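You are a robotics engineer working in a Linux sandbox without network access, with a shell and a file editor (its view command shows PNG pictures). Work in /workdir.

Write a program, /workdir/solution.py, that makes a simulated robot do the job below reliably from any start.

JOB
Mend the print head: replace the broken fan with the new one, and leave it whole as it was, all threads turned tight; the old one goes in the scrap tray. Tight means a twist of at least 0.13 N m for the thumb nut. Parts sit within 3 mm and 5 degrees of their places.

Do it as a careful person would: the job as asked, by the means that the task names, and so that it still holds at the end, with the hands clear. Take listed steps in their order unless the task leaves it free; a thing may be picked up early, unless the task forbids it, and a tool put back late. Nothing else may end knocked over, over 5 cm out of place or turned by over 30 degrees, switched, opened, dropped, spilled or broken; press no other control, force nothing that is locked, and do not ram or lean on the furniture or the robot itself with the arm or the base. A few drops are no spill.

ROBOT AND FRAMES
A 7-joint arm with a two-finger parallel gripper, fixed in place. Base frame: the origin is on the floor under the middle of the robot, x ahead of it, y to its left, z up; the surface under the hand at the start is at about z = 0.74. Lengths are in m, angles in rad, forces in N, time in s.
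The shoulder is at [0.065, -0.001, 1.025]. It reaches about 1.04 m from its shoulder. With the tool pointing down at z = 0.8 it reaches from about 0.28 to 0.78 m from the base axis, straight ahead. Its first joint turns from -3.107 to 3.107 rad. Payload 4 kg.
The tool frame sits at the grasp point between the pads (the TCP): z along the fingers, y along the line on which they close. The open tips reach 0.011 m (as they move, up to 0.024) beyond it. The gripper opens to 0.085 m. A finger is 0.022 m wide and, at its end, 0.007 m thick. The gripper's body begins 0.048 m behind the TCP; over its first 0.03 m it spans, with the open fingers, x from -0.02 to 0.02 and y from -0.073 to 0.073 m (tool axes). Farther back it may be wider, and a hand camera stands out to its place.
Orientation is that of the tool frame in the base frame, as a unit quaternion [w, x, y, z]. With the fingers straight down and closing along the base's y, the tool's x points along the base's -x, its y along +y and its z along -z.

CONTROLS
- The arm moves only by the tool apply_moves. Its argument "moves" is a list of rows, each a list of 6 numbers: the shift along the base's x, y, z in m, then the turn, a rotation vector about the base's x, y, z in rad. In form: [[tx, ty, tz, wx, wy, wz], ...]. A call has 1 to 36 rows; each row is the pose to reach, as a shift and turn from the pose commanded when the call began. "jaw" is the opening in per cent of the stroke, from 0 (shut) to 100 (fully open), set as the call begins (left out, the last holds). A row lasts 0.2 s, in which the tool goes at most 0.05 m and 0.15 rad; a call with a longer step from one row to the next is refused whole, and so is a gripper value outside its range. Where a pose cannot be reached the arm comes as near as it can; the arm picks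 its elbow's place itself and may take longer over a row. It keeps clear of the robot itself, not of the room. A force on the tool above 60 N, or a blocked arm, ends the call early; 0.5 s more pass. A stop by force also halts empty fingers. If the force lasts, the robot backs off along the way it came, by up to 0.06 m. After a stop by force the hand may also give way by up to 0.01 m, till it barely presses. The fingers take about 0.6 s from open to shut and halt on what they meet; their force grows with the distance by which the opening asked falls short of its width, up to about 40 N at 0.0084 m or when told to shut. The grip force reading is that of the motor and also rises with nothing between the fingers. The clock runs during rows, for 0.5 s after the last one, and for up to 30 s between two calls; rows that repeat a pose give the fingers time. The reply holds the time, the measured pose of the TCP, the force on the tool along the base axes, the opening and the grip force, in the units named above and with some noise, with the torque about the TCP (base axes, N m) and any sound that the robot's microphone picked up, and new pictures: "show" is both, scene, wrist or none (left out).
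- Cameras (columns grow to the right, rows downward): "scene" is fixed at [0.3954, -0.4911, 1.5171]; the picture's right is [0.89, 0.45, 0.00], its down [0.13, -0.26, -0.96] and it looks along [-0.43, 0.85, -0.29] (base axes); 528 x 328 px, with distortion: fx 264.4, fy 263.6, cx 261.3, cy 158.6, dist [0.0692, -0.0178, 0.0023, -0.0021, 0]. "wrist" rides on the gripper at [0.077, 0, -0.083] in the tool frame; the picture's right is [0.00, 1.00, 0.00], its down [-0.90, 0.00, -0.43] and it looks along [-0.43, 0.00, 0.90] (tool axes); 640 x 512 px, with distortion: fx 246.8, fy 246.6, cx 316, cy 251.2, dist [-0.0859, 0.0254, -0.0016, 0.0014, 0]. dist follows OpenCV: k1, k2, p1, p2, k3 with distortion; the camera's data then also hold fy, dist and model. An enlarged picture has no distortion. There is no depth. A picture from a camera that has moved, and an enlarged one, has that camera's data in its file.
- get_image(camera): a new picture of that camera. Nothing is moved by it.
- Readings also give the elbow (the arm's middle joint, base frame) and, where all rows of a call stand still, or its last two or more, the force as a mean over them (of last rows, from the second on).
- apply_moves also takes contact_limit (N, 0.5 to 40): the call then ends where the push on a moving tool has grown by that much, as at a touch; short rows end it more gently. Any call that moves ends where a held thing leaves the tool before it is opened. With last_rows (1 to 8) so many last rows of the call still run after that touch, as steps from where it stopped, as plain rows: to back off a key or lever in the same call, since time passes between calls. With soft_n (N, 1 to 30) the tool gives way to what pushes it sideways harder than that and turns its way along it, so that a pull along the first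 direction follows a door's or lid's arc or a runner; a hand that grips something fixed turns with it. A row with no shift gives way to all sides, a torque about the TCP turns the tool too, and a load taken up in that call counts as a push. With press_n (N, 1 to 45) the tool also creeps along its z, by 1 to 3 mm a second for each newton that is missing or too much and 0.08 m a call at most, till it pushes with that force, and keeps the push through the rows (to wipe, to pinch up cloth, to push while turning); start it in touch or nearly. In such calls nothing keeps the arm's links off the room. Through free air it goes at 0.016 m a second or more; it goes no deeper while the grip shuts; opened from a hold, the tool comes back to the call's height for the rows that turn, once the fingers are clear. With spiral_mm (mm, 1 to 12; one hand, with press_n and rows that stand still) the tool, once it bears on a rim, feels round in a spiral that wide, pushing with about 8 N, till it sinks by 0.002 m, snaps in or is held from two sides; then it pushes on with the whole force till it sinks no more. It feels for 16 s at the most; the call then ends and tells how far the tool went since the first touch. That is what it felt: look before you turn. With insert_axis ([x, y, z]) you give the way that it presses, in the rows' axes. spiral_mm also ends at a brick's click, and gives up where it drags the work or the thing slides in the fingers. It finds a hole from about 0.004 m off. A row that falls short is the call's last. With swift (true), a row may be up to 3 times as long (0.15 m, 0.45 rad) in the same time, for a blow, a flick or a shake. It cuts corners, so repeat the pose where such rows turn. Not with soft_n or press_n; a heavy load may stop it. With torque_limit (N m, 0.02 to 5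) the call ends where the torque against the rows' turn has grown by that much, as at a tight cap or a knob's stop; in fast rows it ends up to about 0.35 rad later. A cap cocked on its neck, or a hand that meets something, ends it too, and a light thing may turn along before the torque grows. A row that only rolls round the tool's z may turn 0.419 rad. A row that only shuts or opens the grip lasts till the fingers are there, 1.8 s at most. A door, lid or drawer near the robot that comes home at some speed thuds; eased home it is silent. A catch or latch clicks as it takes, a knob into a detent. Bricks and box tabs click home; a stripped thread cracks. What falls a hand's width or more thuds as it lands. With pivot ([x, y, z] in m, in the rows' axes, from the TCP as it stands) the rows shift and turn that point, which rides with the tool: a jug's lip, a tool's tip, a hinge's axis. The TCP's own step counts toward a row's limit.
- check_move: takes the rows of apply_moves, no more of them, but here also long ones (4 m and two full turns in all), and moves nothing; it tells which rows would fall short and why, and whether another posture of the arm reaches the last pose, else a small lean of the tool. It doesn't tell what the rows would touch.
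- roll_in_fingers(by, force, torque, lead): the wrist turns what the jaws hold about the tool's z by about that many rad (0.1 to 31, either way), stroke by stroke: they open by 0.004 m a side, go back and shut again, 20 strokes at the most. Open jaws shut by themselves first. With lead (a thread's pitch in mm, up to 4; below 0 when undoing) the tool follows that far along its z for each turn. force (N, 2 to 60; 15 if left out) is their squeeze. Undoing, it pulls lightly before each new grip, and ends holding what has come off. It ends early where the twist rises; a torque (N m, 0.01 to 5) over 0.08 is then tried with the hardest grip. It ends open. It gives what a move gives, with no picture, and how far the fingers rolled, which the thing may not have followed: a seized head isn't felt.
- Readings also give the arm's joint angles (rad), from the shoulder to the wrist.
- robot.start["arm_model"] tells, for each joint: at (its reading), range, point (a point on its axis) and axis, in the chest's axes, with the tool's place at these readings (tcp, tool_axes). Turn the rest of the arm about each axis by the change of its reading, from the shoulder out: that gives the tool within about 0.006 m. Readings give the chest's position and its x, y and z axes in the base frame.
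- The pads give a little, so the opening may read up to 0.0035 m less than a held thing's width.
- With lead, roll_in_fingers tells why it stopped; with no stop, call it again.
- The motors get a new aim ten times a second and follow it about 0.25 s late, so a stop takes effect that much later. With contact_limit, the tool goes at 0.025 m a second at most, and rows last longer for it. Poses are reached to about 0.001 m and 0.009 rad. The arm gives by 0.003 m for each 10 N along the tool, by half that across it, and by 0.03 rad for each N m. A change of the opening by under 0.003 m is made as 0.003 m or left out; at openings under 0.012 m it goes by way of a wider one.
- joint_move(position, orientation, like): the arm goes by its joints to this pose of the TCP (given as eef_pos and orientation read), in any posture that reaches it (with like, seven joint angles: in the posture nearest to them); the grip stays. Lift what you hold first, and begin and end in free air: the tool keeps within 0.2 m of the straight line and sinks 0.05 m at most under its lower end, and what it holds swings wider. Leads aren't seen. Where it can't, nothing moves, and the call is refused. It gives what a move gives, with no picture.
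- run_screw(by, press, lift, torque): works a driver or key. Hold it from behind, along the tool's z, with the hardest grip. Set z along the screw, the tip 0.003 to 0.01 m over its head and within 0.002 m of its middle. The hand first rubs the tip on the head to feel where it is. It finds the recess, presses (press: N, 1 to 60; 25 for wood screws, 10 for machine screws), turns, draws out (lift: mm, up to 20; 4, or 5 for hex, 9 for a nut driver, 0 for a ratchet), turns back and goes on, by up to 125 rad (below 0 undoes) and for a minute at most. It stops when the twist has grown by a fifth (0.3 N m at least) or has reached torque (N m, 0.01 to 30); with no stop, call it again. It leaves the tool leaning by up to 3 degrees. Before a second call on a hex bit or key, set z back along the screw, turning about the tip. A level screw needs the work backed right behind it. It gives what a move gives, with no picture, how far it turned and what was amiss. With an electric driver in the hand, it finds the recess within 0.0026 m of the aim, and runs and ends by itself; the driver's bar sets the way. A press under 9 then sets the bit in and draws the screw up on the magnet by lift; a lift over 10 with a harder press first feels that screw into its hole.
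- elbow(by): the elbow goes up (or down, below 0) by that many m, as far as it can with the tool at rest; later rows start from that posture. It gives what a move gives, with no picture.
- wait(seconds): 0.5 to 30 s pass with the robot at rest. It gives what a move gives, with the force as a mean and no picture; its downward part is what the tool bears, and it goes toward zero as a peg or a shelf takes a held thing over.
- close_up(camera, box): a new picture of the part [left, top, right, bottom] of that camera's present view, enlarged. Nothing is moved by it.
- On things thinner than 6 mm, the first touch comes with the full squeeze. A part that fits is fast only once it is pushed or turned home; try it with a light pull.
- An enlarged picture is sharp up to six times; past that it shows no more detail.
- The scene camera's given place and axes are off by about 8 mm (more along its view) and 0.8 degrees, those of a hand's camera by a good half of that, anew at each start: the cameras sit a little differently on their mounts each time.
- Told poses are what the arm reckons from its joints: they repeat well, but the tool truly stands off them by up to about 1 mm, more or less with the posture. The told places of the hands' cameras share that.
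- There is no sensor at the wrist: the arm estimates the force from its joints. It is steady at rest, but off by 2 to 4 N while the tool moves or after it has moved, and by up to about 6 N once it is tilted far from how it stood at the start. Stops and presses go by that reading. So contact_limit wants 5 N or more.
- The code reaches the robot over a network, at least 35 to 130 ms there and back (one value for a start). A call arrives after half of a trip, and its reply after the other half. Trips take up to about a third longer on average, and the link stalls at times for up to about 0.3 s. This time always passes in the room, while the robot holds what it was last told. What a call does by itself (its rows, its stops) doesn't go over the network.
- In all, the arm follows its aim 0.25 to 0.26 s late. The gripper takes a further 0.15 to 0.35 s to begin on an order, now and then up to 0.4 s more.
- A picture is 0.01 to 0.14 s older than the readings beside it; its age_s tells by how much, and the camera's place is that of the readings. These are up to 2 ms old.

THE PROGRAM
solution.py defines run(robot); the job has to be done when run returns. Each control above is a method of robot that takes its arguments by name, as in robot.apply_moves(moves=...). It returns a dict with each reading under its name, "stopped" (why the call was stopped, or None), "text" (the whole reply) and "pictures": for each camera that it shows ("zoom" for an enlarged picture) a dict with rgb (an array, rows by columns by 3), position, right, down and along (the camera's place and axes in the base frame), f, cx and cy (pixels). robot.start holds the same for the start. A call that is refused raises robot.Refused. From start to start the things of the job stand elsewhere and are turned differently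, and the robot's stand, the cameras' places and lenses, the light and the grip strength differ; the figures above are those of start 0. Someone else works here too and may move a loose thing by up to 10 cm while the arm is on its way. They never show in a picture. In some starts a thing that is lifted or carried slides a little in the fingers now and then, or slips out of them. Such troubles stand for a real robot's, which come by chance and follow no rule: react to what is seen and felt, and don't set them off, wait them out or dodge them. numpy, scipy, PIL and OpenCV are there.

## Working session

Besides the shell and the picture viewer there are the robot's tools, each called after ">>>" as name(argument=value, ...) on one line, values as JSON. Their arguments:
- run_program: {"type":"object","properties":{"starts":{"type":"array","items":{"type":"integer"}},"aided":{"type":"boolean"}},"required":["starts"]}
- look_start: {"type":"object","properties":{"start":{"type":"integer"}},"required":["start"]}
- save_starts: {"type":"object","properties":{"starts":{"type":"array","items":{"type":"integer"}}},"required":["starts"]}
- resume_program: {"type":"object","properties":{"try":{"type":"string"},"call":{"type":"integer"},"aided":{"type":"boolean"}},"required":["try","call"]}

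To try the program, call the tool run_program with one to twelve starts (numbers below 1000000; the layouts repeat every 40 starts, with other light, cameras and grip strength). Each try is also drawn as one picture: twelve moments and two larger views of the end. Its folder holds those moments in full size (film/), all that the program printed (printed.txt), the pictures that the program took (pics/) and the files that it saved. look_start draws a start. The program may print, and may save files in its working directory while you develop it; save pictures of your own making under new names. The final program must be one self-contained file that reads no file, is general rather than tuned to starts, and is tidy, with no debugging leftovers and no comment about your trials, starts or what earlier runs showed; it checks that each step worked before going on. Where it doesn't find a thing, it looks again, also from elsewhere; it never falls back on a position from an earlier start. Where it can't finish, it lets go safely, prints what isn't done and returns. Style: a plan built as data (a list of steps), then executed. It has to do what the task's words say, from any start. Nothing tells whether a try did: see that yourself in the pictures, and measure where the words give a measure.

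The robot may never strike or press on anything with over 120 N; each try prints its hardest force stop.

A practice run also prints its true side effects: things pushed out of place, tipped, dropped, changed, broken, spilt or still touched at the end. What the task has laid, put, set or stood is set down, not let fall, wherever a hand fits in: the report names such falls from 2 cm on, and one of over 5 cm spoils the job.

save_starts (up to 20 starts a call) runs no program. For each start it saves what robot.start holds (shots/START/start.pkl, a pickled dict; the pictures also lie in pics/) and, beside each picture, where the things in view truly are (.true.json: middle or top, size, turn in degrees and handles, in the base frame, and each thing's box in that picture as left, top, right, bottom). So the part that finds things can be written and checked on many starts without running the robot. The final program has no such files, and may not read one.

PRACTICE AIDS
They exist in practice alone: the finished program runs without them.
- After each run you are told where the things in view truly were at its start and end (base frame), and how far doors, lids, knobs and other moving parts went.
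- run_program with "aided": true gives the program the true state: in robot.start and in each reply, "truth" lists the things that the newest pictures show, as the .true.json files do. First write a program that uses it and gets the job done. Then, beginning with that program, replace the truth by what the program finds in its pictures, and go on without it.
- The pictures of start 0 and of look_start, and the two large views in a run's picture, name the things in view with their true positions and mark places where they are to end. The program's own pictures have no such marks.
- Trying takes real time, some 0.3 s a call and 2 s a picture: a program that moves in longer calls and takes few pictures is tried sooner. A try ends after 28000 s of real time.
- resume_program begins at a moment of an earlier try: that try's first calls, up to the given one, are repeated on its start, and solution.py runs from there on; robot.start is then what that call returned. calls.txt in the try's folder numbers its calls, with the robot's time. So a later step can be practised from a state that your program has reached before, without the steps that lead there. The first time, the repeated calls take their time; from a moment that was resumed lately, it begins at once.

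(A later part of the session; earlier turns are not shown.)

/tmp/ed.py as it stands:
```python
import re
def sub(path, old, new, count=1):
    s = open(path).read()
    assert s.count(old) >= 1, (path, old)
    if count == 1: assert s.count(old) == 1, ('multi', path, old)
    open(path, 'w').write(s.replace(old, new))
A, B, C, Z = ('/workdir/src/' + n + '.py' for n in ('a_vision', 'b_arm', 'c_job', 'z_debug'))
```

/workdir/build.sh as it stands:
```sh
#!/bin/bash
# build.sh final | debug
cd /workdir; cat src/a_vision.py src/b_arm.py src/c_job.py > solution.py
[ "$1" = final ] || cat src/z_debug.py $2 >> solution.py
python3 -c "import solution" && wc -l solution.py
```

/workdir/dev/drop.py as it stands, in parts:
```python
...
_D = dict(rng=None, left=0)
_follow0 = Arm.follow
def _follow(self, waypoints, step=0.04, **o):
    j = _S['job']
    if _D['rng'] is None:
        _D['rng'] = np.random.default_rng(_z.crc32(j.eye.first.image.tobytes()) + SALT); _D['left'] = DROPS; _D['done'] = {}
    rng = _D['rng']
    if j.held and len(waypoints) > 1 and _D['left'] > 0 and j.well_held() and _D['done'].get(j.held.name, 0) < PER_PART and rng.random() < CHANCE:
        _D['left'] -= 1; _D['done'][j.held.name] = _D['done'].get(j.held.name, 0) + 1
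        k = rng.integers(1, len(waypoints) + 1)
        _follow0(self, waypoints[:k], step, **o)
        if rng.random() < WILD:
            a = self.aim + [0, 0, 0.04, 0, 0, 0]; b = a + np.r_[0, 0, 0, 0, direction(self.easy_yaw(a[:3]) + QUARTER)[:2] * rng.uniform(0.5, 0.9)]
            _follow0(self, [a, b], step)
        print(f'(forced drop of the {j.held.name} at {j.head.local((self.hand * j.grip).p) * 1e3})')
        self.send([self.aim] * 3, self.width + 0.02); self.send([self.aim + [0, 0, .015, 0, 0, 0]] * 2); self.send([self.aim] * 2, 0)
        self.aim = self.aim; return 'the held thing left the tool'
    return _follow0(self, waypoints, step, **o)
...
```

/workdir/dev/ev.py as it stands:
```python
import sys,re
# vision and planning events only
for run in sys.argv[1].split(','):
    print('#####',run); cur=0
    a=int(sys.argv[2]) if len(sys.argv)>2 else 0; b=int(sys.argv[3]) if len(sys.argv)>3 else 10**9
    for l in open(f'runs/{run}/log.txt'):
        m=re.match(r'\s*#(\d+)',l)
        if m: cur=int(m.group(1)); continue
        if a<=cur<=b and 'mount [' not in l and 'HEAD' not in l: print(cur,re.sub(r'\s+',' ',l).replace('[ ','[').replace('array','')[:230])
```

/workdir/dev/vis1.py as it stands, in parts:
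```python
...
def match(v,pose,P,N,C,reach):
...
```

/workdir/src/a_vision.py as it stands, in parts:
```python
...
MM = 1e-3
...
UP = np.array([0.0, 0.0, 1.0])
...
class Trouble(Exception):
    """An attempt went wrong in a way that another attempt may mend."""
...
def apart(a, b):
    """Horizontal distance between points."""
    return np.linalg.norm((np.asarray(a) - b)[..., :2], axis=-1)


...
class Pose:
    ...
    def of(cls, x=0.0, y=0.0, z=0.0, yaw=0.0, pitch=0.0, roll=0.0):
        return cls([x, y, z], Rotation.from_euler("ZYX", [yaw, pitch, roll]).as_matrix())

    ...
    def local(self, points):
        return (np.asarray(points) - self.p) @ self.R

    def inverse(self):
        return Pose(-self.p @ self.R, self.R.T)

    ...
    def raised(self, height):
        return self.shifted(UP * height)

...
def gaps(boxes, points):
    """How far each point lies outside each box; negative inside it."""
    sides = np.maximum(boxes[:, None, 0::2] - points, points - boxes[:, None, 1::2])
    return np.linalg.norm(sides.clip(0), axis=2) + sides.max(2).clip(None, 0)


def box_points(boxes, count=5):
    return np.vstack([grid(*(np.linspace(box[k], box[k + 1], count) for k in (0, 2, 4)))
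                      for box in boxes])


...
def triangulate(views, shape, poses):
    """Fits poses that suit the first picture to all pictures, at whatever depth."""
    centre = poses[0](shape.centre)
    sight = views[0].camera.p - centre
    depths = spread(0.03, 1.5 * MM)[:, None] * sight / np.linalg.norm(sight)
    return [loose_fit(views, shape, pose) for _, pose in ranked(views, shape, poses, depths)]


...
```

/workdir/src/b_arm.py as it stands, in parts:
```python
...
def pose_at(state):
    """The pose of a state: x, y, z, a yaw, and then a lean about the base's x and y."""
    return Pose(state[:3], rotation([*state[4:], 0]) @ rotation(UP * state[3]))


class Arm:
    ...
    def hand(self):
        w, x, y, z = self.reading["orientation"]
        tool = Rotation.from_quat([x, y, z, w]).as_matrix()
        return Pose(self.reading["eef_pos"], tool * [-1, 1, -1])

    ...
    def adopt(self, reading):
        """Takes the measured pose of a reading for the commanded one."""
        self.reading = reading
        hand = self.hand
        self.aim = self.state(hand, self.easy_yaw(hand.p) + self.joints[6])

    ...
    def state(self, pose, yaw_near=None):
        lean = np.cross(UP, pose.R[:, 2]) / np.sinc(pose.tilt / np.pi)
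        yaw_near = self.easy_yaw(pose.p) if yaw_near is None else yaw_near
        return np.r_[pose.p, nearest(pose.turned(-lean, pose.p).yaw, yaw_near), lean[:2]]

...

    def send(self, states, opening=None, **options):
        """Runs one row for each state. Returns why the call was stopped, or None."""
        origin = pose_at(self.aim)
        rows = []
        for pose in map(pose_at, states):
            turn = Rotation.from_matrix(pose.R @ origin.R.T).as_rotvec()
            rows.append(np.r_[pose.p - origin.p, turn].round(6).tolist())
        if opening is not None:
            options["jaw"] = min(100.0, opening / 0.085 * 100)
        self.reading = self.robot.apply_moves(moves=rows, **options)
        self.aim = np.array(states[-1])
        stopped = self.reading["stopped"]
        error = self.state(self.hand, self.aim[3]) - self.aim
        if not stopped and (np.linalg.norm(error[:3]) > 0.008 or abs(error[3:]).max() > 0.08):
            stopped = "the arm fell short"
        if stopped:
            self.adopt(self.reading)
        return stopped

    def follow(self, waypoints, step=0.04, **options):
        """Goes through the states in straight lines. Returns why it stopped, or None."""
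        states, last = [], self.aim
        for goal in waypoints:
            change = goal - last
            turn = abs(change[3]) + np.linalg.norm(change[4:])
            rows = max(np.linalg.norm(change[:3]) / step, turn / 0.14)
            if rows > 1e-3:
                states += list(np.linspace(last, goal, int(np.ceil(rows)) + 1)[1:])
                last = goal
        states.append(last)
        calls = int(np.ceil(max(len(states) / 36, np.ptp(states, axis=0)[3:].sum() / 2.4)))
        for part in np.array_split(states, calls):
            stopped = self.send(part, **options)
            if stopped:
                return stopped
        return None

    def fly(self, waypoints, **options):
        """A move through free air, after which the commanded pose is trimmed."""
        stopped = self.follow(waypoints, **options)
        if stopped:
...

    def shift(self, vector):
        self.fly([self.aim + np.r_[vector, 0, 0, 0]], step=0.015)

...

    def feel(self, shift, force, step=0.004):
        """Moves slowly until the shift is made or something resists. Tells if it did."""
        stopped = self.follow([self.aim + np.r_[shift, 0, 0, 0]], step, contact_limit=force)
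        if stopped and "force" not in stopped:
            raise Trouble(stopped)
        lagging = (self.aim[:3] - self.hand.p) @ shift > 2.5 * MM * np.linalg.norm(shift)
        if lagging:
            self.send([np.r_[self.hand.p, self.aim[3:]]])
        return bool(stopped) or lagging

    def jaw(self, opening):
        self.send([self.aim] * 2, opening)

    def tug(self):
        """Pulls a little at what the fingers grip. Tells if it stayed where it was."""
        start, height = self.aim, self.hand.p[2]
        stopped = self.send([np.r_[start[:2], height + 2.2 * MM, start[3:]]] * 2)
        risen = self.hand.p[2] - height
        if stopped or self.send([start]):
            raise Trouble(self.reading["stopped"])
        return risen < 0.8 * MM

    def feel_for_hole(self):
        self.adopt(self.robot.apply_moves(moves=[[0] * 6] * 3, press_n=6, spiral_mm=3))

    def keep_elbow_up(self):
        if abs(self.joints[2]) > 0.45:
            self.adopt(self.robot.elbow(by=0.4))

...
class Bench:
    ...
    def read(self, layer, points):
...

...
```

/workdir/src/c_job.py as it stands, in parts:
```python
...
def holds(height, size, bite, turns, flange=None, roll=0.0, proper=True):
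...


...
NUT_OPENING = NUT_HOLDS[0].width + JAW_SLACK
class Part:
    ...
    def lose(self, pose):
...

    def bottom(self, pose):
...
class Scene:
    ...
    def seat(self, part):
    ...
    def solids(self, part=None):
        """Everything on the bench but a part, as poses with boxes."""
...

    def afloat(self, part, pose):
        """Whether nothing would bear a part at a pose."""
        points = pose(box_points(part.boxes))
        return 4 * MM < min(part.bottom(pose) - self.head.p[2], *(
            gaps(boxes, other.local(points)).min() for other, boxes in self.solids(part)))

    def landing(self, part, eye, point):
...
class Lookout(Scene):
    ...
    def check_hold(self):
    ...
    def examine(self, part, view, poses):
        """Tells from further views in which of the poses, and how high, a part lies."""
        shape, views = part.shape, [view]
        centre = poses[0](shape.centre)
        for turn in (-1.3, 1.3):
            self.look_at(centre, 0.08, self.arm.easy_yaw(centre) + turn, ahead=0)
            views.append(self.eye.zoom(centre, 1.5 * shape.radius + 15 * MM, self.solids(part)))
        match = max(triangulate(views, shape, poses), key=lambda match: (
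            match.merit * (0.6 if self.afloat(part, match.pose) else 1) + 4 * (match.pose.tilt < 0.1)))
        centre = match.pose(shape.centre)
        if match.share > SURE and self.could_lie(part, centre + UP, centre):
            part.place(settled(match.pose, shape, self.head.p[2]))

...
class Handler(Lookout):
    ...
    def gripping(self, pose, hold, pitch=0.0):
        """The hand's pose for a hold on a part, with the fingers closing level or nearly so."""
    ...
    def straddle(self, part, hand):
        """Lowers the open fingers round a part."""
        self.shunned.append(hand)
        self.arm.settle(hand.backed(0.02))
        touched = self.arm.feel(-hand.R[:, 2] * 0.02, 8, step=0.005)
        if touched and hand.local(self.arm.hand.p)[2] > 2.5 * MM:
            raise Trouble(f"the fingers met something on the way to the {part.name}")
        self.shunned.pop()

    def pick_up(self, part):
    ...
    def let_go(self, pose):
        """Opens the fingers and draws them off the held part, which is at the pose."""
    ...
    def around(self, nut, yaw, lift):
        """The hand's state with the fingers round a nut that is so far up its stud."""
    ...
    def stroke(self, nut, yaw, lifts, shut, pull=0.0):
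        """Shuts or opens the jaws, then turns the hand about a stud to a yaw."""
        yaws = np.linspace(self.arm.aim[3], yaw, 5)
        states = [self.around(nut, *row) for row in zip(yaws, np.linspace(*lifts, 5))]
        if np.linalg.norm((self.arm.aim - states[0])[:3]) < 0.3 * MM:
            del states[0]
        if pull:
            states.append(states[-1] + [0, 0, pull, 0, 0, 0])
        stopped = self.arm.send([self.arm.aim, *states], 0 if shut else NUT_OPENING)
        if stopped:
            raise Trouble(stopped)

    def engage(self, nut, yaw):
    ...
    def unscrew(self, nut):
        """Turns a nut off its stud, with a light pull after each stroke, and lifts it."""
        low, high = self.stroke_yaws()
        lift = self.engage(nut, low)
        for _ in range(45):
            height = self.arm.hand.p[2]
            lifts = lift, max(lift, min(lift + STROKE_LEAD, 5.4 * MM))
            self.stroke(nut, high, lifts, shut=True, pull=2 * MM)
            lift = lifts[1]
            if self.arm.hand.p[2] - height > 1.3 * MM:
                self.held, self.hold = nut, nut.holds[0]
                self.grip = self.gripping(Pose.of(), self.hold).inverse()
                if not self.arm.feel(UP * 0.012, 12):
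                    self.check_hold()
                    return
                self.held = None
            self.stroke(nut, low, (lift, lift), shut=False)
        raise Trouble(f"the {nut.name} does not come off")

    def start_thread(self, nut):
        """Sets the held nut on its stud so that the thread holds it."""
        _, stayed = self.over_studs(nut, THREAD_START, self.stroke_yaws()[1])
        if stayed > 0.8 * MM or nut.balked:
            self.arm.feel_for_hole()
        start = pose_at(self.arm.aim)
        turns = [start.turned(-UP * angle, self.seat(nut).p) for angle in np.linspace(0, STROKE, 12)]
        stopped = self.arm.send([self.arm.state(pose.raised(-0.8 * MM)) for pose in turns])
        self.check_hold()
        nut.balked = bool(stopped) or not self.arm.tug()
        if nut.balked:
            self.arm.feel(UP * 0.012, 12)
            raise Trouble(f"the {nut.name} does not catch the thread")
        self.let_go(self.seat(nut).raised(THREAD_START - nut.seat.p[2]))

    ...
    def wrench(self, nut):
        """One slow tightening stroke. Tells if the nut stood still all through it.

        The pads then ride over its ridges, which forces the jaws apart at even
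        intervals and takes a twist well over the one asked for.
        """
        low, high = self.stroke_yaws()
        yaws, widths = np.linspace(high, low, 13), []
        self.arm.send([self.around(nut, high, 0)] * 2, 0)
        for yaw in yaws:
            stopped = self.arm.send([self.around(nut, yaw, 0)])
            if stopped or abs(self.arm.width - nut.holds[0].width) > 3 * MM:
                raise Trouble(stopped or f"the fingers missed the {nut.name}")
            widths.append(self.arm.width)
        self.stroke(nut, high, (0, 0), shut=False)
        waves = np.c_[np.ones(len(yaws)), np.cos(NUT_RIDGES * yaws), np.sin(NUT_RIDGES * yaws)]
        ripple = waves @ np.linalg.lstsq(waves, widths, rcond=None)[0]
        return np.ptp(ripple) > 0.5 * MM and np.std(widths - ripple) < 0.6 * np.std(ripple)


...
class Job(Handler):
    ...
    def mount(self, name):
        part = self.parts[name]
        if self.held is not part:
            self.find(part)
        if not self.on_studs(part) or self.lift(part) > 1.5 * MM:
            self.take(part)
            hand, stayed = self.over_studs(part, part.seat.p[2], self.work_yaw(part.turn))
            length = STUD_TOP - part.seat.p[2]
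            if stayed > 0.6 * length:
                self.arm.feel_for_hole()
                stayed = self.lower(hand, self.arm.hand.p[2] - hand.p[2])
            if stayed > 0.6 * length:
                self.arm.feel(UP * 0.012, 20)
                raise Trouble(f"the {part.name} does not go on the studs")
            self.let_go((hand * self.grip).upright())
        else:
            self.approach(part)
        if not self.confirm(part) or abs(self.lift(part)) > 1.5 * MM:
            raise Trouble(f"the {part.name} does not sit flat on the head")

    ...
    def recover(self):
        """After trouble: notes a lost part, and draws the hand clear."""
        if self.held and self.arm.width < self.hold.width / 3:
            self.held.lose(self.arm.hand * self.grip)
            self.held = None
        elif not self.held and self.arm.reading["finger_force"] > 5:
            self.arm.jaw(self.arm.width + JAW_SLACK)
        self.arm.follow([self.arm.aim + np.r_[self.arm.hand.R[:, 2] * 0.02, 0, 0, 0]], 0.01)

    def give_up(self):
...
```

```bash
cd /workdir && cat > /tmp/e2.py <<'EOF'
exec(open('/tmp/ed.py').read())
s = open(B).read()
a, b = s.index("    def send(self"), s.index("    def shift(self")
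s = s[:a] + '''    def send(self, states, opening=None, **options):
        """Runs one row for each state. Returns why the call was stopped, or None."""
        origin = pose_at(self.aim)
        rows = []
        for pose in map(pose_at, states):
            turn = Rotation.from_matrix(pose.R @ origin.R.T).as_rotvec()
            rows.append(np.r_[pose.p - origin.p, turn].round(6).tolist())
        if opening is not None:
            options["jaw"] = min(100.0, opening / 0.085 * 100)
        self.reading = self.robot.apply_moves(moves=rows, **options)
        self.aim = np.array(states[-1])
        if self.reading["stopped"]:
            self.adopt(self.reading)
        return self.reading["stopped"]

    def move(self, states, opening=None, **options):
        """Runs rows that nothing should hinder. Returns how far off the last the hand is."""
        stopped = self.send(states, opening, **options)
        error = self.state(self.hand, self.aim[3]) - self.aim
        if stopped or np.linalg.norm(error[:3]) > 8 * MM or abs(error[3:]).max() > 0.08:
            self.adopt(self.reading)
            raise Trouble(stopped or "the arm fell short")
        return error

    def fly(self, waypoints, step=0.04, **options):
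        """Goes through free air from state to state, then trims the commanded one."""
        states, last = [], self.aim
        for goal in waypoints:
            change = goal - last
            turn = abs(change[3]) + np.linalg.norm(change[4:])
            rows = max(np.linalg.norm(change[:3]) / step, turn / 0.14)
            if rows > 1e-3:
                states += list(np.linspace(last, goal, int(np.ceil(rows)) + 1)[1:])
                last = goal
        states.append(last)
        calls = int(np.ceil(max(len(states) / 36, np.ptp(states, axis=0)[3:].sum() / 2.4)))
        for part in np.array_split(states, calls):
            error = self.move(part, **options)
        self.aim = self.aim + error * (0.8 if np.linalg.norm(error[:3]) > 1.2 * MM else 0.4)

''' + s[b:]
a, b = s.index("    def feel(self"), s.index("    def feel_for_hole")
s = s[:a] + '''    def feel(self, shift, force, step=0.004):
        """Moves slowly until the shift is made or something resists. Tells if it did."""
        start, length = self.aim, np.linalg.norm(shift)
        way = np.r_[shift, 0, 0, 0] / length
        states = np.linspace(start, start + way * length, int(np.ceil(length / step)) + 1)
        stopped = self.send([*states[1:], states[-1]], contact_limit=force) or ""
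        if "left the tool" in stopped:
            raise Trouble(stopped)
        gone = (self.hand.p - start[:3]) @ way[:3]
        lagging = not stopped and gone < length - 2.5 * MM
        if lagging:
            stopped = self.send([start + way * gone], contact_limit=force) or ""
        if "row's line" in stopped:
            self.aim = start + way * gone
        return lagging or bool(stopped)

    def jaw(self, opening):
        self.send([self.aim] * 2, opening)

    def tug(self):
        """Pulls a little at what the fingers grip. Tells if it stayed where it was."""
        start, height = self.aim, self.hand.p[2]
        self.move([np.r_[start[:2], height + 2.2 * MM, start[3:]]] * 2)
        risen = self.hand.p[2] - height
        self.move([start])
        return risen < 0.8 * MM

''' + s[b:]
open(B, 'w').write(s)

sub(C, '''    def afloat(self, part, pose):
        """Whether nothing would bear a part at a pose."""
        points = pose(box_points(part.boxes))
        return 4 * MM < min(part.bottom(pose) - self.head.p[2], *(
            gaps(boxes, other.local(points)).min() for other, boxes in self.solids(part)))
''', '''    def rests(self, part, pose):
        """Whether a part at a pose would neither hang in the air nor be sunk in something."""
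        def gap(points):
            return min(points[:, 2].min() - self.head.p[2], *(
                gaps(boxes, other.local(points)).min() for other, boxes in self.solids(part)))

        return gap(pose(box_points(part.boxes))) < 4 * MM and gap(pose(part.corners)) > -4 * MM
''')
sub(C, '''        match = max(triangulate(views, shape, poses), key=lambda match: (
            match.merit * (0.6 if self.afloat(part, match.pose) else 1) + 4 * (match.pose.tilt < 0.1)))
''', '''        match = max(triangulate(views, shape, poses), key=lambda match: (
            match.merit * (1 if self.rests(part, match.pose) else 0.6)
            + 4 * (match.pose.tilt < 0.1)))
''')
sub(C, '''        if touched and hand.local(self.arm.hand.p)[2] > 2.5 * MM:
''', '''        if touched and hand.local(self.arm.hand.p)[2] > 2.5 * MM:
            if part.tumbled:
                part.lose(part.pose)
''')
sub(C, '''        yaws = np.linspace(self.arm.aim[3], yaw, 5)
        states = [self.around(nut, *row) for row in zip(yaws, np.linspace(*lifts, 5))]
''', '''        yaws = np.linspace(self.arm.aim[3], yaw, 7)
        states = [self.around(nut, *row) for row in zip(yaws, np.linspace(*lifts, 7))]
''')
sub(C, '''        stopped = self.arm.send([self.arm.aim, *states], 0 if shut else NUT_OPENING)
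        if stopped:
            raise Trouble(stopped)
''', '''        self.arm.move([self.arm.aim, *states], 0 if shut else NUT_OPENING)
''')
sub(C, '''        for _ in range(45):
            height''', '''        for count in range(40):
            height''')
sub(C, '''            if self.arm.hand.p[2] - height > 1.3 * MM:
                self.held, self.hold = nut, nut.holds[0]
                self.grip = self.gripping(Pose.of(), self.hold).inverse()
                if not self.arm.feel(UP * 0.012, 12):
                    self.check_hold()
                    return
                self.held = None
''', '''            loose = self.arm.hand.p[2] - height > 1.3 * MM or (lift > 5.3 * MM and count % 3 == 0)
            if loose and not self.arm.feel(UP * 0.012, 12):
                self.held, self.hold = nut, nut.holds[0]
                self.grip = self.gripping(Pose.of(), self.hold).inverse()
                self.check_hold()
                return
''')
sub(C, '''        stopped = self.arm.send([self.arm.state(pose.raised(-0.8 * MM)) for pose in turns])
        self.check_hold()
        nut.balked = bool(stopped) or not self.arm.tug()
        if nut.balked:
            self.arm.feel(UP * 0.012, 12)
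            raise''', '''        self.arm.move([self.arm.state(pose.raised(-0.8 * MM)) for pose in turns])
        self.check_hold()
        nut.balked = not self.arm.tug()
        if nut.balked:
            raise''')
sub(C, '''            stopped = self.arm.send([self.around(nut, yaw, 0)])
            if stopped or abs(self.arm.width - nut.holds[0].width) > 3 * MM:
                raise Trouble(stopped or f"the fingers missed the {nut.name}")
''', '''            self.arm.move([self.around(nut, yaw, 0)])
            if abs(self.arm.width - nut.holds[0].width) > 3 * MM:
                raise Trouble(f"the fingers missed the {nut.name}")
''')
sub(C, "self.arm.send([self.around(nut, high, 0)] * 2, 0)", "self.arm.move([self.around(nut, high, 0)] * 2, 0)")
sub(C, '''                self.arm.feel(UP * 0.012, 20)
                raise Trouble(f"the {part.name} does not go on''', '''                raise Trouble(f"the {part.name} does not go on''')
sub(C, '''        self.arm.follow([self.arm.aim + np.r_[self.arm.hand.R[:, 2] * 0.02, 0, 0, 0]], 0.01)
''', '''        if self.arm.feel(self.arm.hand.R[:, 2] * 0.02, 15) and self.held:
            pose = self.arm.hand * self.grip
            if apart(pose.p, self.seat(self.held).p) < 3 * MM:
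                self.let_go(pose)
''')
sub(C, '"""After trouble: notes a lost part, and draws the hand clear."""', '"""Notes a lost part and draws the hand clear, leaving behind what sticks on the studs."""')
D='/workdir/dev/drop.py'
s=open(D).read().replace('Arm.follow','Arm.fly').replace("self.aim = self.aim; return 'the held thing left the tool'","raise Trouble('the held thing left the tool')")
open(D,'w').write(s)
EOF
python3 /tmp/e2.py && grep -n "follow" src/*.py; sed -i 's/^SALT, DROPS.*/SALT, DROPS, PER_PART, CHANCE, WILD = 3, 4, 1, 0.3, 0.1/' dev/drop.py && ./build.sh debug dev/drop.py
```

```text
src/b_arm.py:78:        """A state with no more of its lean than the wrist can follow."""
1768 solution.py
```

>>> run_program(starts=[12,23,26,27,28,29,30,31], aided=true)

```text
start 12: the program ran to its end; ended at 1543 s after 911 calls; force stops 0; side effects: none; picture: runs/030_start12/film.png
truly, at the start (base frame, m): new fan middle [0.408, 0.388, 0.747], turned -36.0 degrees; fan guard middle [0.622, 0.283, 0.807], turned -45.0 degrees; thumb nut middle [0.594, 0.283, 0.809], turned -45.0 degrees; thumb nut middle [0.65, 0.283, 0.809], turned -45.0 degrees; broken fan middle [0.622, 0.283, 0.791], turned -45.0 degrees; scrap tray top [0.474, 0.507, 0.744], turned -106.0 degrees
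truly, at the end (base frame, m): new fan middle [0.623, 0.283, 0.791], turned -45.0 degrees; fan guard middle [0.622, 0.283, 0.807], turned -46.0 degrees; thumb nut middle [0.594, 0.283, 0.809], turned -143.0 degrees; thumb nut middle [0.65, 0.283, 0.809], turned -27.0 degrees; broken fan middle [0.475, 0.507, 0.751], turned 41.0 degrees; scrap tray top [0.474, 0.507, 0.744], turned -106.0 degrees; scrap tray middle [0.474, 0.507, 0.754], turned -106.0 degrees; print head leaflet middle [0.741, 0.61, 0.873], turned -46.0 degrees
[241] (forced drop of the front nut at [-19.7 -19.3  84.2])
[244] screw on the front thumb nut: the held thing left the tool
[268] screw on the front thumb nut: the fingers met something on the way to the front nut
[911] The print head is mended.

start 23: the program ran to its end; ended at 1189 s after 642 calls; force stops 0; side effects: none; picture: runs/030_start23/film.png
truly, at the start (base frame, m): new fan middle [0.218, 0.639, 0.747], turned 19.0 degrees; fan guard middle [0.481, 0.354, 0.807], turned -45.0 degrees; thumb nut middle [0.452, 0.354, 0.809], turned -45.0 degrees; thumb nut middle [0.509, 0.354, 0.809], turned -45.0 degrees; broken fan middle [0.481, 0.354, 0.791], turned -45.0 degrees; scrap tray top [0.402, 0.575, 0.744], turned -161.0 degrees
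truly, at the end (base frame, m): new fan middle [0.481, 0.354, 0.791], turned 45.0 degrees; fan guard middle [0.481, 0.353, 0.807], turned -45.0 degrees; thumb nut middle [0.452, 0.354, 0.809], turned 152.0 degrees; thumb nut middle [0.491, 0.373, 0.812], turned -28.0 degrees; broken fan middle [0.403, 0.574, 0.751], turned -10.0 degrees; scrap tray top [0.402, 0.575, 0.744], turned -161.0 degrees; scrap tray middle [0.402, 0.575, 0.754], turned -161.0 degrees
[182] (forced drop of the guard at [-149.6  -28.6   60.1])
[185] take off the fan guard: the held thing left the tool
[203] (forced drop of the broken fan at [-42.8  20.4  80.8])
[206] put the broken fan in the scrap tray: the held thing left the tool
[364] (forced drop of the rear nut at [ 1.   9.5 86. ])
[367] screw on the rear thumb nut: the held thing left the tool
[640] Stopped: the rear nut is not to be found.
[640] Not done: screw on the rear thumb nut; tighten the front thumb nut; tighten the rear thumb nut; check that the broken fan is in the tray; check the print head; take the hand away.

start 26: the program ran to its end; ended at 1041 s after 600 calls; force stops 0; side effects: none; picture: runs/030_start26/film.png
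truly, at the start (base frame, m): new fan middle [0.217, 0.629, 0.747], turned -23.0 degrees; fan guard middle [0.516, 0.389, 0.807], turned -45.0 degrees; thumb nut middle [0.488, 0.389, 0.809], turned -45.0 degrees; thumb nut middle [0.544, 0.389, 0.809], turned -45.0 degrees; broken fan middle [0.516, 0.389, 0.791], turned -45.0 degrees; scrap tray top [0.41, 0.603, 0.744], turned 153.0 degrees
truly, at the end (base frame, m): new fan middle [0.517, 0.389, 0.791], turned -45.0 degrees; fan guard middle [0.517, 0.389, 0.807], turned -45.0 degrees; thumb nut middle [0.488, 0.389, 0.809], turned -3.0 degrees; thumb nut middle [0.544, 0.389, 0.809], turned 98.0 degrees; broken fan middle [0.42, 0.582, 0.751], turned -61.0 degrees; scrap tray top [0.41, 0.603, 0.744], turned 153.0 degrees; scrap tray middle [0.41, 0.603, 0.754], turned 153.0 degrees; print head leaflet middle [0.624, 0.669, 0.873], turned -45.0 degrees
[92] (forced drop of the front nut at [-121.9   -0.1   52.8])
[95] take off the front thumb nut: the held thing left the tool
[197] (forced drop of the guard at [-196.6  -60.4   55. ])
[200] take off the fan guard: the held thing left the tool
[221] (forced drop of the broken fan at [-204.2   68.5   79. ])
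[224] put the broken fan in the scrap tray: the held thing left the tool
[250] (forced drop of the new fan at [ 0.2  0.3 84.6])
[253] put the new fan on the studs: the held thing left the tool
[600] The print head is mended.

start 27: the program ran to its end; ended at 1058 s after 587 calls; force stops 0; side effects: none; picture: runs/030_start27/film.png
truly, at the start (base frame, m): new fan middle [0.217, 0.596, 0.747], turned 60.0 degrees; fan guard middle [0.481, 0.354, 0.807], turned -45.0 degrees; thumb nut middle [0.452, 0.354, 0.809], turned -45.0 degrees; thumb nut middle [0.509, 0.354, 0.809], turned -45.0 degrees; broken fan middle [0.481, 0.354, 0.791], turned -45.0 degrees; scrap tray top [0.328, 0.467, 0.744], turned 167.0 degrees; scrap tray middle [0.328, 0.467, 0.754], turned 167.0 degrees
truly, at the end (base frame, m): new fan middle [0.481, 0.354, 0.791], turned 45.0 degrees; fan guard middle [0.481, 0.353, 0.807], turned -45.0 degrees; thumb nut middle [0.452, 0.354, 0.809], turned -9.0 degrees; thumb nut middle [0.509, 0.354, 0.809], turned -150.0 degrees; broken fan middle [0.328, 0.466, 0.751], turned -46.0 degrees; scrap tray top [0.328, 0.467, 0.744], turned 167.0 degrees; scrap tray middle [0.328, 0.467, 0.754], turned 167.0 degrees; print head leaflet middle [0.474, 0.683, 0.873], turned -45.0 degrees
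[94] (forced drop of the front nut at [ 44.  136.   32.7])
[97] take off the front thumb nut: the held thing left the tool
[176] (forced drop of the rear nut at [-120.2   71.5   55.9])
[179] take off the rear thumb nut: the held thing left the tool
[204] (forced drop of the guard at [-296.1   60.    53.7])
[207] take off the fan guard: the held thing left the tool
[227] (forced drop of the broken fan at [-187.2  -28.9   38.5])
[230] put the broken fan in the scrap tray: the held thing left the tool
[587] The print head is mended.

start 28: the program ran to its end; ended at 1063 s after 601 calls; force stops 0; side effects: none; picture: runs/030_start28/film.png
truly, at the start (base frame, m): new fan middle [0.108, 0.536, 0.747], turned -159.0 degrees; fan guard middle [0.445, 0.318, 0.807], turned -45.0 degrees; thumb nut middle [0.417, 0.318, 0.809], turned -45.0 degrees; thumb nut middle [0.474, 0.318, 0.809], turned -45.0 degrees; broken fan middle [0.445, 0.318, 0.791], turned -45.0 degrees; scrap tray top [0.275, 0.517, 0.744], turned 19.0 degrees
truly, at the end (base frame, m): new fan middle [0.446, 0.318, 0.791], turned -135.0 degrees; fan guard middle [0.446, 0.318, 0.807], turned -45.0 degrees; thumb nut middle [0.417, 0.318, 0.809], turned -16.0 degrees; thumb nut middle [0.474, 0.318, 0.809], turned -152.0 degrees; broken fan middle [0.275, 0.517, 0.751], turned -11.0 degrees; scrap tray top [0.275, 0.517, 0.744], turned 19.0 degrees; scrap tray middle [0.275, 0.517, 0.754], turned 19.0 degrees; print head leaflet middle [0.534, 0.622, 0.873], turned -51.0 degrees
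[178] (forced drop of the guard at [-134.5  -34.7  105.4])
[181] take off the fan guard: the held thing left the tool
[221] put the new fan on the studs: the new fan did not come up in the fingers
[601] The print head is mended.

start 29: the program ran to its end; ended at 952 s after 524 calls; force stops 0; side effects: none; picture: runs/030_start29/film.png
truly, at the start (base frame, m): new fan middle [0.244, 0.54, 0.747], turned 48.0 degrees; fan guard middle [0.516, 0.248, 0.807], turned -45.0 degrees; thumb nut middle [0.488, 0.248, 0.809], turned -45.0 degrees; thumb nut middle [0.544, 0.248, 0.809], turned -45.0 degrees; broken fan middle [0.516, 0.248, 0.791], turned -45.0 degrees; scrap tray top [0.435, 0.43, 0.744], turned 113.0 degrees
truly, at the end (base frame, m): new fan middle [0.516, 0.248, 0.791], turned 45.0 degrees; fan guard middle [0.517, 0.248, 0.807], turned 45.0 degrees; thumb nut middle [0.488, 0.248, 0.809], turned -28.0 degrees; thumb nut middle [0.544, 0.248, 0.809], turned -20.0 degrees; broken fan middle [0.435, 0.429, 0.751], turned -94.0 degrees; scrap tray top [0.435, 0.43, 0.744], turned 113.0 degrees; scrap tray middle [0.435, 0.43, 0.754], turned 113.0 degrees; print head leaflet middle [0.636, 0.534, 0.873], turned -38.0 degrees
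[92] (forced drop of the front nut at [-40.2 -22.4  81.1])
[95] take off the front thumb nut: the held thing left the tool
[212] (forced drop of the broken fan at [-186.3   70.2   38.3])
[215] put the broken fan in the scrap tray: the held thing left the tool
[524] The print head is mended.

start 30: the program ran to its end; ended at 1135 s after 635 calls; force stops 0; side effects: none; picture: runs/030_start30/film.png
truly, at the start (base frame, m): new fan middle [0.124, 0.678, 0.747], turned 122.0 degrees; fan guard middle [0.445, 0.389, 0.807], turned -45.0 degrees; thumb nut middle [0.417, 0.389, 0.809], turned -45.0 degrees; thumb nut middle [0.474, 0.389, 0.809], turned -45.0 degrees; broken fan middle [0.445, 0.389, 0.791], turned -45.0 degrees; scrap tray top [0.208, 0.566, 0.744], turned 35.0 degrees
truly, at the end (base frame, m): new fan middle [0.446, 0.39, 0.791], turned 135.0 degrees; fan guard middle [0.446, 0.388, 0.807], turned -45.0 degrees; thumb nut middle [0.417, 0.389, 0.809], turned -112.0 degrees; thumb nut middle [0.474, 0.389, 0.809], turned -179.0 degrees; broken fan middle [0.207, 0.568, 0.751], turned -24.0 degrees; scrap tray top [0.207, 0.566, 0.744], turned 34.0 degrees; scrap tray middle [0.207, 0.566, 0.754], turned 34.0 degrees; print head leaflet middle [0.451, 0.73, 0.873], turned -43.0 degrees
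[91] (forced drop of the front nut at [-19.2 -20.1  85.6])
[94] take off the front thumb nut: the held thing left the tool
[233] (forced drop of the rear nut at [-26.5  28.1  83.2])
[236] take off the rear thumb nut: the held thing left the tool
[275] (forced drop of the broken fan at [-44.2  -6.9  81. ])
[278] put the broken fan in the scrap tray: the held thing left the tool
[635] The print head is mended.

start 31: the program ran to its end; ended at 814 s after 433 calls; force stops 0; side effects: none; picture: runs/030_start31/film.png
truly, at the start (base frame, m): new fan middle [0.286, 0.584, 0.747], turned -175.0 degrees; fan guard middle [0.587, 0.248, 0.807], turned -45.0 degrees; thumb nut middle [0.559, 0.248, 0.809], turned -45.0 degrees; thumb nut middle [0.615, 0.248, 0.809], turned -45.0 degrees; broken fan middle [0.587, 0.248, 0.791], turned -45.0 degrees; scrap tray top [0.38, 0.426, 0.744], turned -23.0 degrees; scrap tray middle [0.38, 0.426, 0.754], turned -23.0 degrees
truly, at the end (base frame, m): new fan middle [0.286, 0.584, 0.747], turned -175.0 degrees; fan guard middle [0.523, 0.426, 0.748], turned -45.0 degrees; thumb nut middle [0.482, 0.31, 0.746], turned -63.0 degrees; thumb nut middle [0.522, 0.353, 0.746], turned -85.0 degrees; broken fan middle [0.401, 0.586, 0.765], turned -79.0 degrees; scrap tray top [0.38, 0.426, 0.744], turned -23.0 degrees; scrap tray middle [0.38, 0.426, 0.754], turned -23.0 degrees; print head leaflet middle [0.679, 0.497, 0.873], turned -50.0 degrees
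[91] (forced drop of the front nut at [-119.5   -0.8   53.7])
[94] take off the front thumb nut: the held thing left the tool
[202] (forced drop of the broken fan at [-44.8  -3.4  81.5])
[205] put the broken fan in the scrap tray: the held thing left the tool
[431] Stopped: the broken fan is not to be found.
[431] Not done: put the broken fan in the scrap tray; put the new fan on the studs; put the fan guard back; screw on the front thumb nut; screw on the rear thumb nut; tighten the front thumb nut; tighten the rear thumb nut; check that the broken fan is in the tray; check the print head; take the hand away.
```

```bash
cd /workdir; python3 dev/ev.py 030_start23 364 420 | uniq | cut -c1-200 | head -50;  python3 dev/ev.py 030_start31 200 260 | uniq | cut -c1-200 | head -50
```

```text
##### 030_start23
364 >> (forced drop of the rear nut at [1. 9.5 86. ]) 
367 >> screw on the rear thumb nut: the held thing left the tool 
371  glimpse v058 NUT at [7.8 12.9 70.4] share=0.56 merit=8 [4.2 5.5 73.4] yaw=58.9 tilt=108.4 
372  glimpse v059 NUT at [-11. -9.4 70.4] share=0.57 merit=9 [-16.6 -5.5 71.3] yaw=-139.8 tilt=125.9 
373  glimpse v060 NUT at [12.4 -11.9 70.4] share=0.41 merit=7 [4.1 -0.5 74.9] yaw=-122.0 tilt=101.8 
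374  glimpse v061 NUT at [11.3 12.9 70.4] share=0.68 merit=13 [3.6 5.3 70. ] yaw=62.3 tilt=110.3 
375  glimpse v062 NUT at [-12.4 11.5 70.4] share=0.67 merit=14 [-6.8 11.1 72.9] yaw=-172.3 tilt=110.5 
376  glimpse v063 NUT at [-211.6 168.3 35.4] share=0.40 merit=4 [-218.3 171. 33.2] yaw=42.0 tilt=64.1 
377  glimpse v064 NUT at [15.5 -5.3 70.4] share=0.54 merit=10 [20.2 1. 71.8] yaw=1.7 tilt=85.0 
382  examine [62, 65, 66] NUT share=0.53 merit=23 [-3.2 20.5 68.1] yaw=27.1 tilt=53.9 centre=[-8.7 18. 72.5] | truth [(([-19. , -21. , 69.4]), 0), (([-4.9, 20. , 72.4]), 90)] 
388  examine [61, 67, 68] NUT share=0.59 merit=22 [3.1 4.3 65.5] yaw=71.1 tilt=126.4 centre=[6.2 9.5 61.1] | truth [(([-19. , -21. , 69.4]), 0), (([-4.9, 20. , 72.4]), 90)] 
394  examine [64, 69, 70] NUT share=0.41 merit=16 [17.4 -11.3 58.3] yaw=-18.3 tilt=83.4 centre=[11.3 -7.1 59.1] | truth [(([-19. , -21. , 69.4]), 0), (([-4.9, 20. , 72.4]), 90)] 
397  glimpse v072 NUT at [12.4 10.9 69.8] share=0.38 merit=5 [12.2 14.7 68.2] yaw=49.6 tilt=84.7 
398  glimpse v073 NUT at [9.3 -12.5 69.8] share=0.44 merit=6 [10.9 -6.8 62.3] yaw=41.4 tilt=41.2 
399  glimpse v074 NUT at [-12.8 -9.8 69.8] share=0.55 merit=9 [-15. -6.8 83.7] yaw=-136.9 tilt=150.3 
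400  glimpse v075 NUT at [11. -7.2 69.8] share=0.48 merit=7 [19.3 3. 68.2] yaw=12.3 tilt=92.8 
401  glimpse v076 NUT at [12.4 7.4 69.8] share=0.33 merit=6 [3.9 1.2 71.3] yaw=-3.2 tilt=86.4 
402  glimpse v077 NUT at [-12.8 11.4 69.8] share=0.73 merit=17 [-8.4 11.5 77.5] yaw=131.2 tilt=107.8 
403  glimpse v078 NUT at [-32.7 -154.3 7.5] share=0.46 merit=3 [-33.8 -158.2 12.7] yaw=-167.8 tilt=137.7 
408  examine [77, 79, 80] NUT share=0.57 merit=29 [-6.5 12.5 69.4] yaw=151.0 tilt=122.3 centre=[-9.3 18.2 65.4] | truth [(([-19. , -21. , 69.4]), 0), (([-4.9, 20. , 72.4]), 90)] 
414  examine [74, 81, 82] NUT share=0.36 merit=9 [-4. -17.7 68.6] yaw=-137.4 tilt=171.0 centre=[-2.8 -17.4 61.1] | truth [(([-19. , -21. , 69.4]), 0), (([-4.9, 20. , 72.4]), 90)] 
417  glimpse v084 NUT at [-177.2 92.1 10.8] share=0.35 merit=1 [-177.7 92.9 12.8] yaw=-171.0 tilt=111.3 
418  glimpse v085 NUT at [-12.3 -9.8 69.7] share=0.67 merit=8 [-15.6 -14. 67.6] yaw=10.7 tilt=84.8 
419  glimpse v086 NUT at [10.5 -10.8 69.7] share=0.19 merit=2 [4.2 -12.8 69.6] yaw=-26.8 tilt=108.3 
420  glimpse v087 NUT at [12.2 -5.5 69.7] share=0.20 merit=3 [14.1 -3.8 65.7] yaw=47.1 tilt=19.8 
##### 030_start31
201  putting broken fan at [-272.9 -20.3 3.9] yaw-easy=0.75 pitch=0.00 part tilt=0.00 
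202 >> (forced drop of the broken fan at [-44.8 -3.4 81.5]) 
205 >> put the broken fan in the scrap tray: the held thing left the tool 
209  glimpse v036 OLD_FAN at [-9.9 47.3 51.5] share=0.50 merit=7 [-32.4 45.4 56.8] yaw=-98.1 tilt=112.5 
210  glimpse v037 OLD_FAN at [-9.9 -16.5 48.6] share=0.50 merit=5 [-11.2 -17.4 54.6] yaw=-31.6 tilt=136.3 
211  glimpse v038 OLD_FAN at [-171.3 83.1 11.4] share=0.57 merit=8 [-164.2 76.4 14.2] yaw=-77.3 tilt=124.3 
212  glimpse v039 OLD_FAN at [-340.9 -5.3 10.4] share=0.00 merit=0 [-333.2 6.2 10.4] yaw=135.0 tilt=90.0 
213  glimpse v040 OLD_FAN at [-200.9 -25.4 8.4] share=0.46 merit=3 [-201.1 -28.1 9.9] yaw=96.2 tilt=78.0 
214  glimpse v041 OLD_FAN at [-111. -30.7 20.2] share=0.00 merit=0 [-104.9 -36. 20.2] yaw=-142.8 tilt=90.0 
215  glimpse v042 OLD_FAN at [-316.6 -69. 13.3] share=0.00 merit=0 [-321.8 -52.5 20.2] yaw=-50.2 tilt=157.5 
216  glimpse v043 OLD_FAN at [-262.9 35.8 12.3] share=0.00 merit=0 [-259.7 36. 17.6] yaw=160.7 tilt=135.0 
221  examine [38, 44, 45] OLD_FAN share=0.31 merit=12 [-173.6 78.8 -8.9] yaw=0.8 tilt=144.3 centre=[-177.8 77.6 -15. ] | truth [(([-100.5, -72.6, 17.8]), 157)] 
224  glimpse v047 OLD_FAN at [-102.5 -74.5 7.5] share=0.96 merit=40 [-102.2 -73. 23.4] yaw=-72.7 tilt=157.2 
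225  glimpse v048 OLD_FAN at [153.1 19.4 7.5] share=0.37 merit=2 [162.3 8.5 12.3] yaw=35.9 tilt=110.9 
226  glimpse v049 OLD_FAN at [-206.4 -34.7 15.6] share=0.27 merit=-2 [-205.3 -21.9 14.5] yaw=58.4 tilt=80.8 
227  glimpse v050 OLD_FAN at [-204. -17.8 15.6] share=0.67 merit=10 [-199.8 -23.6 15.1] yaw=156.7 tilt=78.6 
228  glimpse v051 OLD_FAN at [-50. -40.3 25.3] share=0.25 merit=-6 [-47.3 -15.6 29.7] yaw=75.4 tilt=111.6 
229  glimpse v052 OLD_FAN at [45.3 -44.1 25.4] share=0.00 merit=0 [48.6 -53.4 20.1] yaw=53.9 tilt=45.0 
230  glimpse v053 OLD_FAN at [-53.6 55. 25.3] share=0.00 merit=0 [-37.3 58.2 28.2] yaw=-174.5 tilt=112.5 
235  examine [47, 54, 55] OLD_FAN share=0.96 merit=121 [-102.2 -72.8 23.9] yaw=-72.7 tilt=157.0 centre=[-99.4 -71.9 17. ] | truth [(([-100.5, -72.6, 17.8]), 157)] 
235  placed broken fan [-102.2 -72.8 23.9] yaw=-72.7 tilt=157.0 
235  grasp broken fan w=50 yaw-easy=-1.07 pitch=-0.30 roll=-0.00 part tilt=2.74 
239  fit v056 OLD_FAN share=0.97 [-102.6 -72.9 23.9] yaw=-72.9 tilt=157.0 
239  fit v056 OLD_FAN share=0.97 [-102.5 -72.9 23.9] yaw=-72.9 tilt=157.0 
239  placed broken fan [-102.6 -72.9 23.9] yaw=-72.9 tilt=157.0 
243  putting broken fan at [-372. 104. 0.] yaw-easy=-0.89 pitch=1.10 part tilt=1.34 
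247  fit v058 OLD_FAN share=0.00 [-376. 97.8 76.5] yaw=143.5 tilt=76.8 in hand [3.1 0.7 -15.6] tilt=139.8 (was [3.1 0.7 -15.6]) 
247  fit v058 OLD_FAN share=0.00 [-376.6 96.9 77.6] yaw=135.6 tilt=87.2 in hand [2.6 0.7 -14.1] tilt=150.1 (was [3.1 0.7 -15.6]) 
247  fit v058 OLD_FAN share=0.00 [-374.6 99.8 69. ] yaw=135.6 tilt=87.2 in hand [8.6 0.7 -21.1] tilt=150.1 (was [3.1 0.7 -15.6]) 
247  putting broken fan at [-372. 104. 0.] yaw-easy=-0.89 pitch=1.10 part tilt=1.34 
256  glimpse v060 OLD_FAN at [-18.6 -52.3 25. ] share=0.37 merit=3 [5.5 -50.3 23.8] yaw=17.5 tilt=91.3 
257  glimpse v061 OLD_FAN at [-14.4 68.1 35.8] share=0.48 merit=4 [-20.5 63.2 28.9] yaw=44.7 tilt=6.4 
258  glimpse v062 OLD_FAN at [-206. -6.7 27.9] share=0.46 merit=4 [-220.7 -2.8 28.4] yaw=19.1 tilt=86.7 
259  glimpse v063 OLD_FAN at [-21.6 56. 35.8] share=0.45 merit=2 [-15.7 62.8 41.7] yaw=176.7 tilt=174.5 
260  glimpse v064 OLD_FAN at [-206. -30.7 27.9] share=0.51 merit=5 [-214.1 -15.8 25.8] yaw=25.2 tilt=82.6 
```

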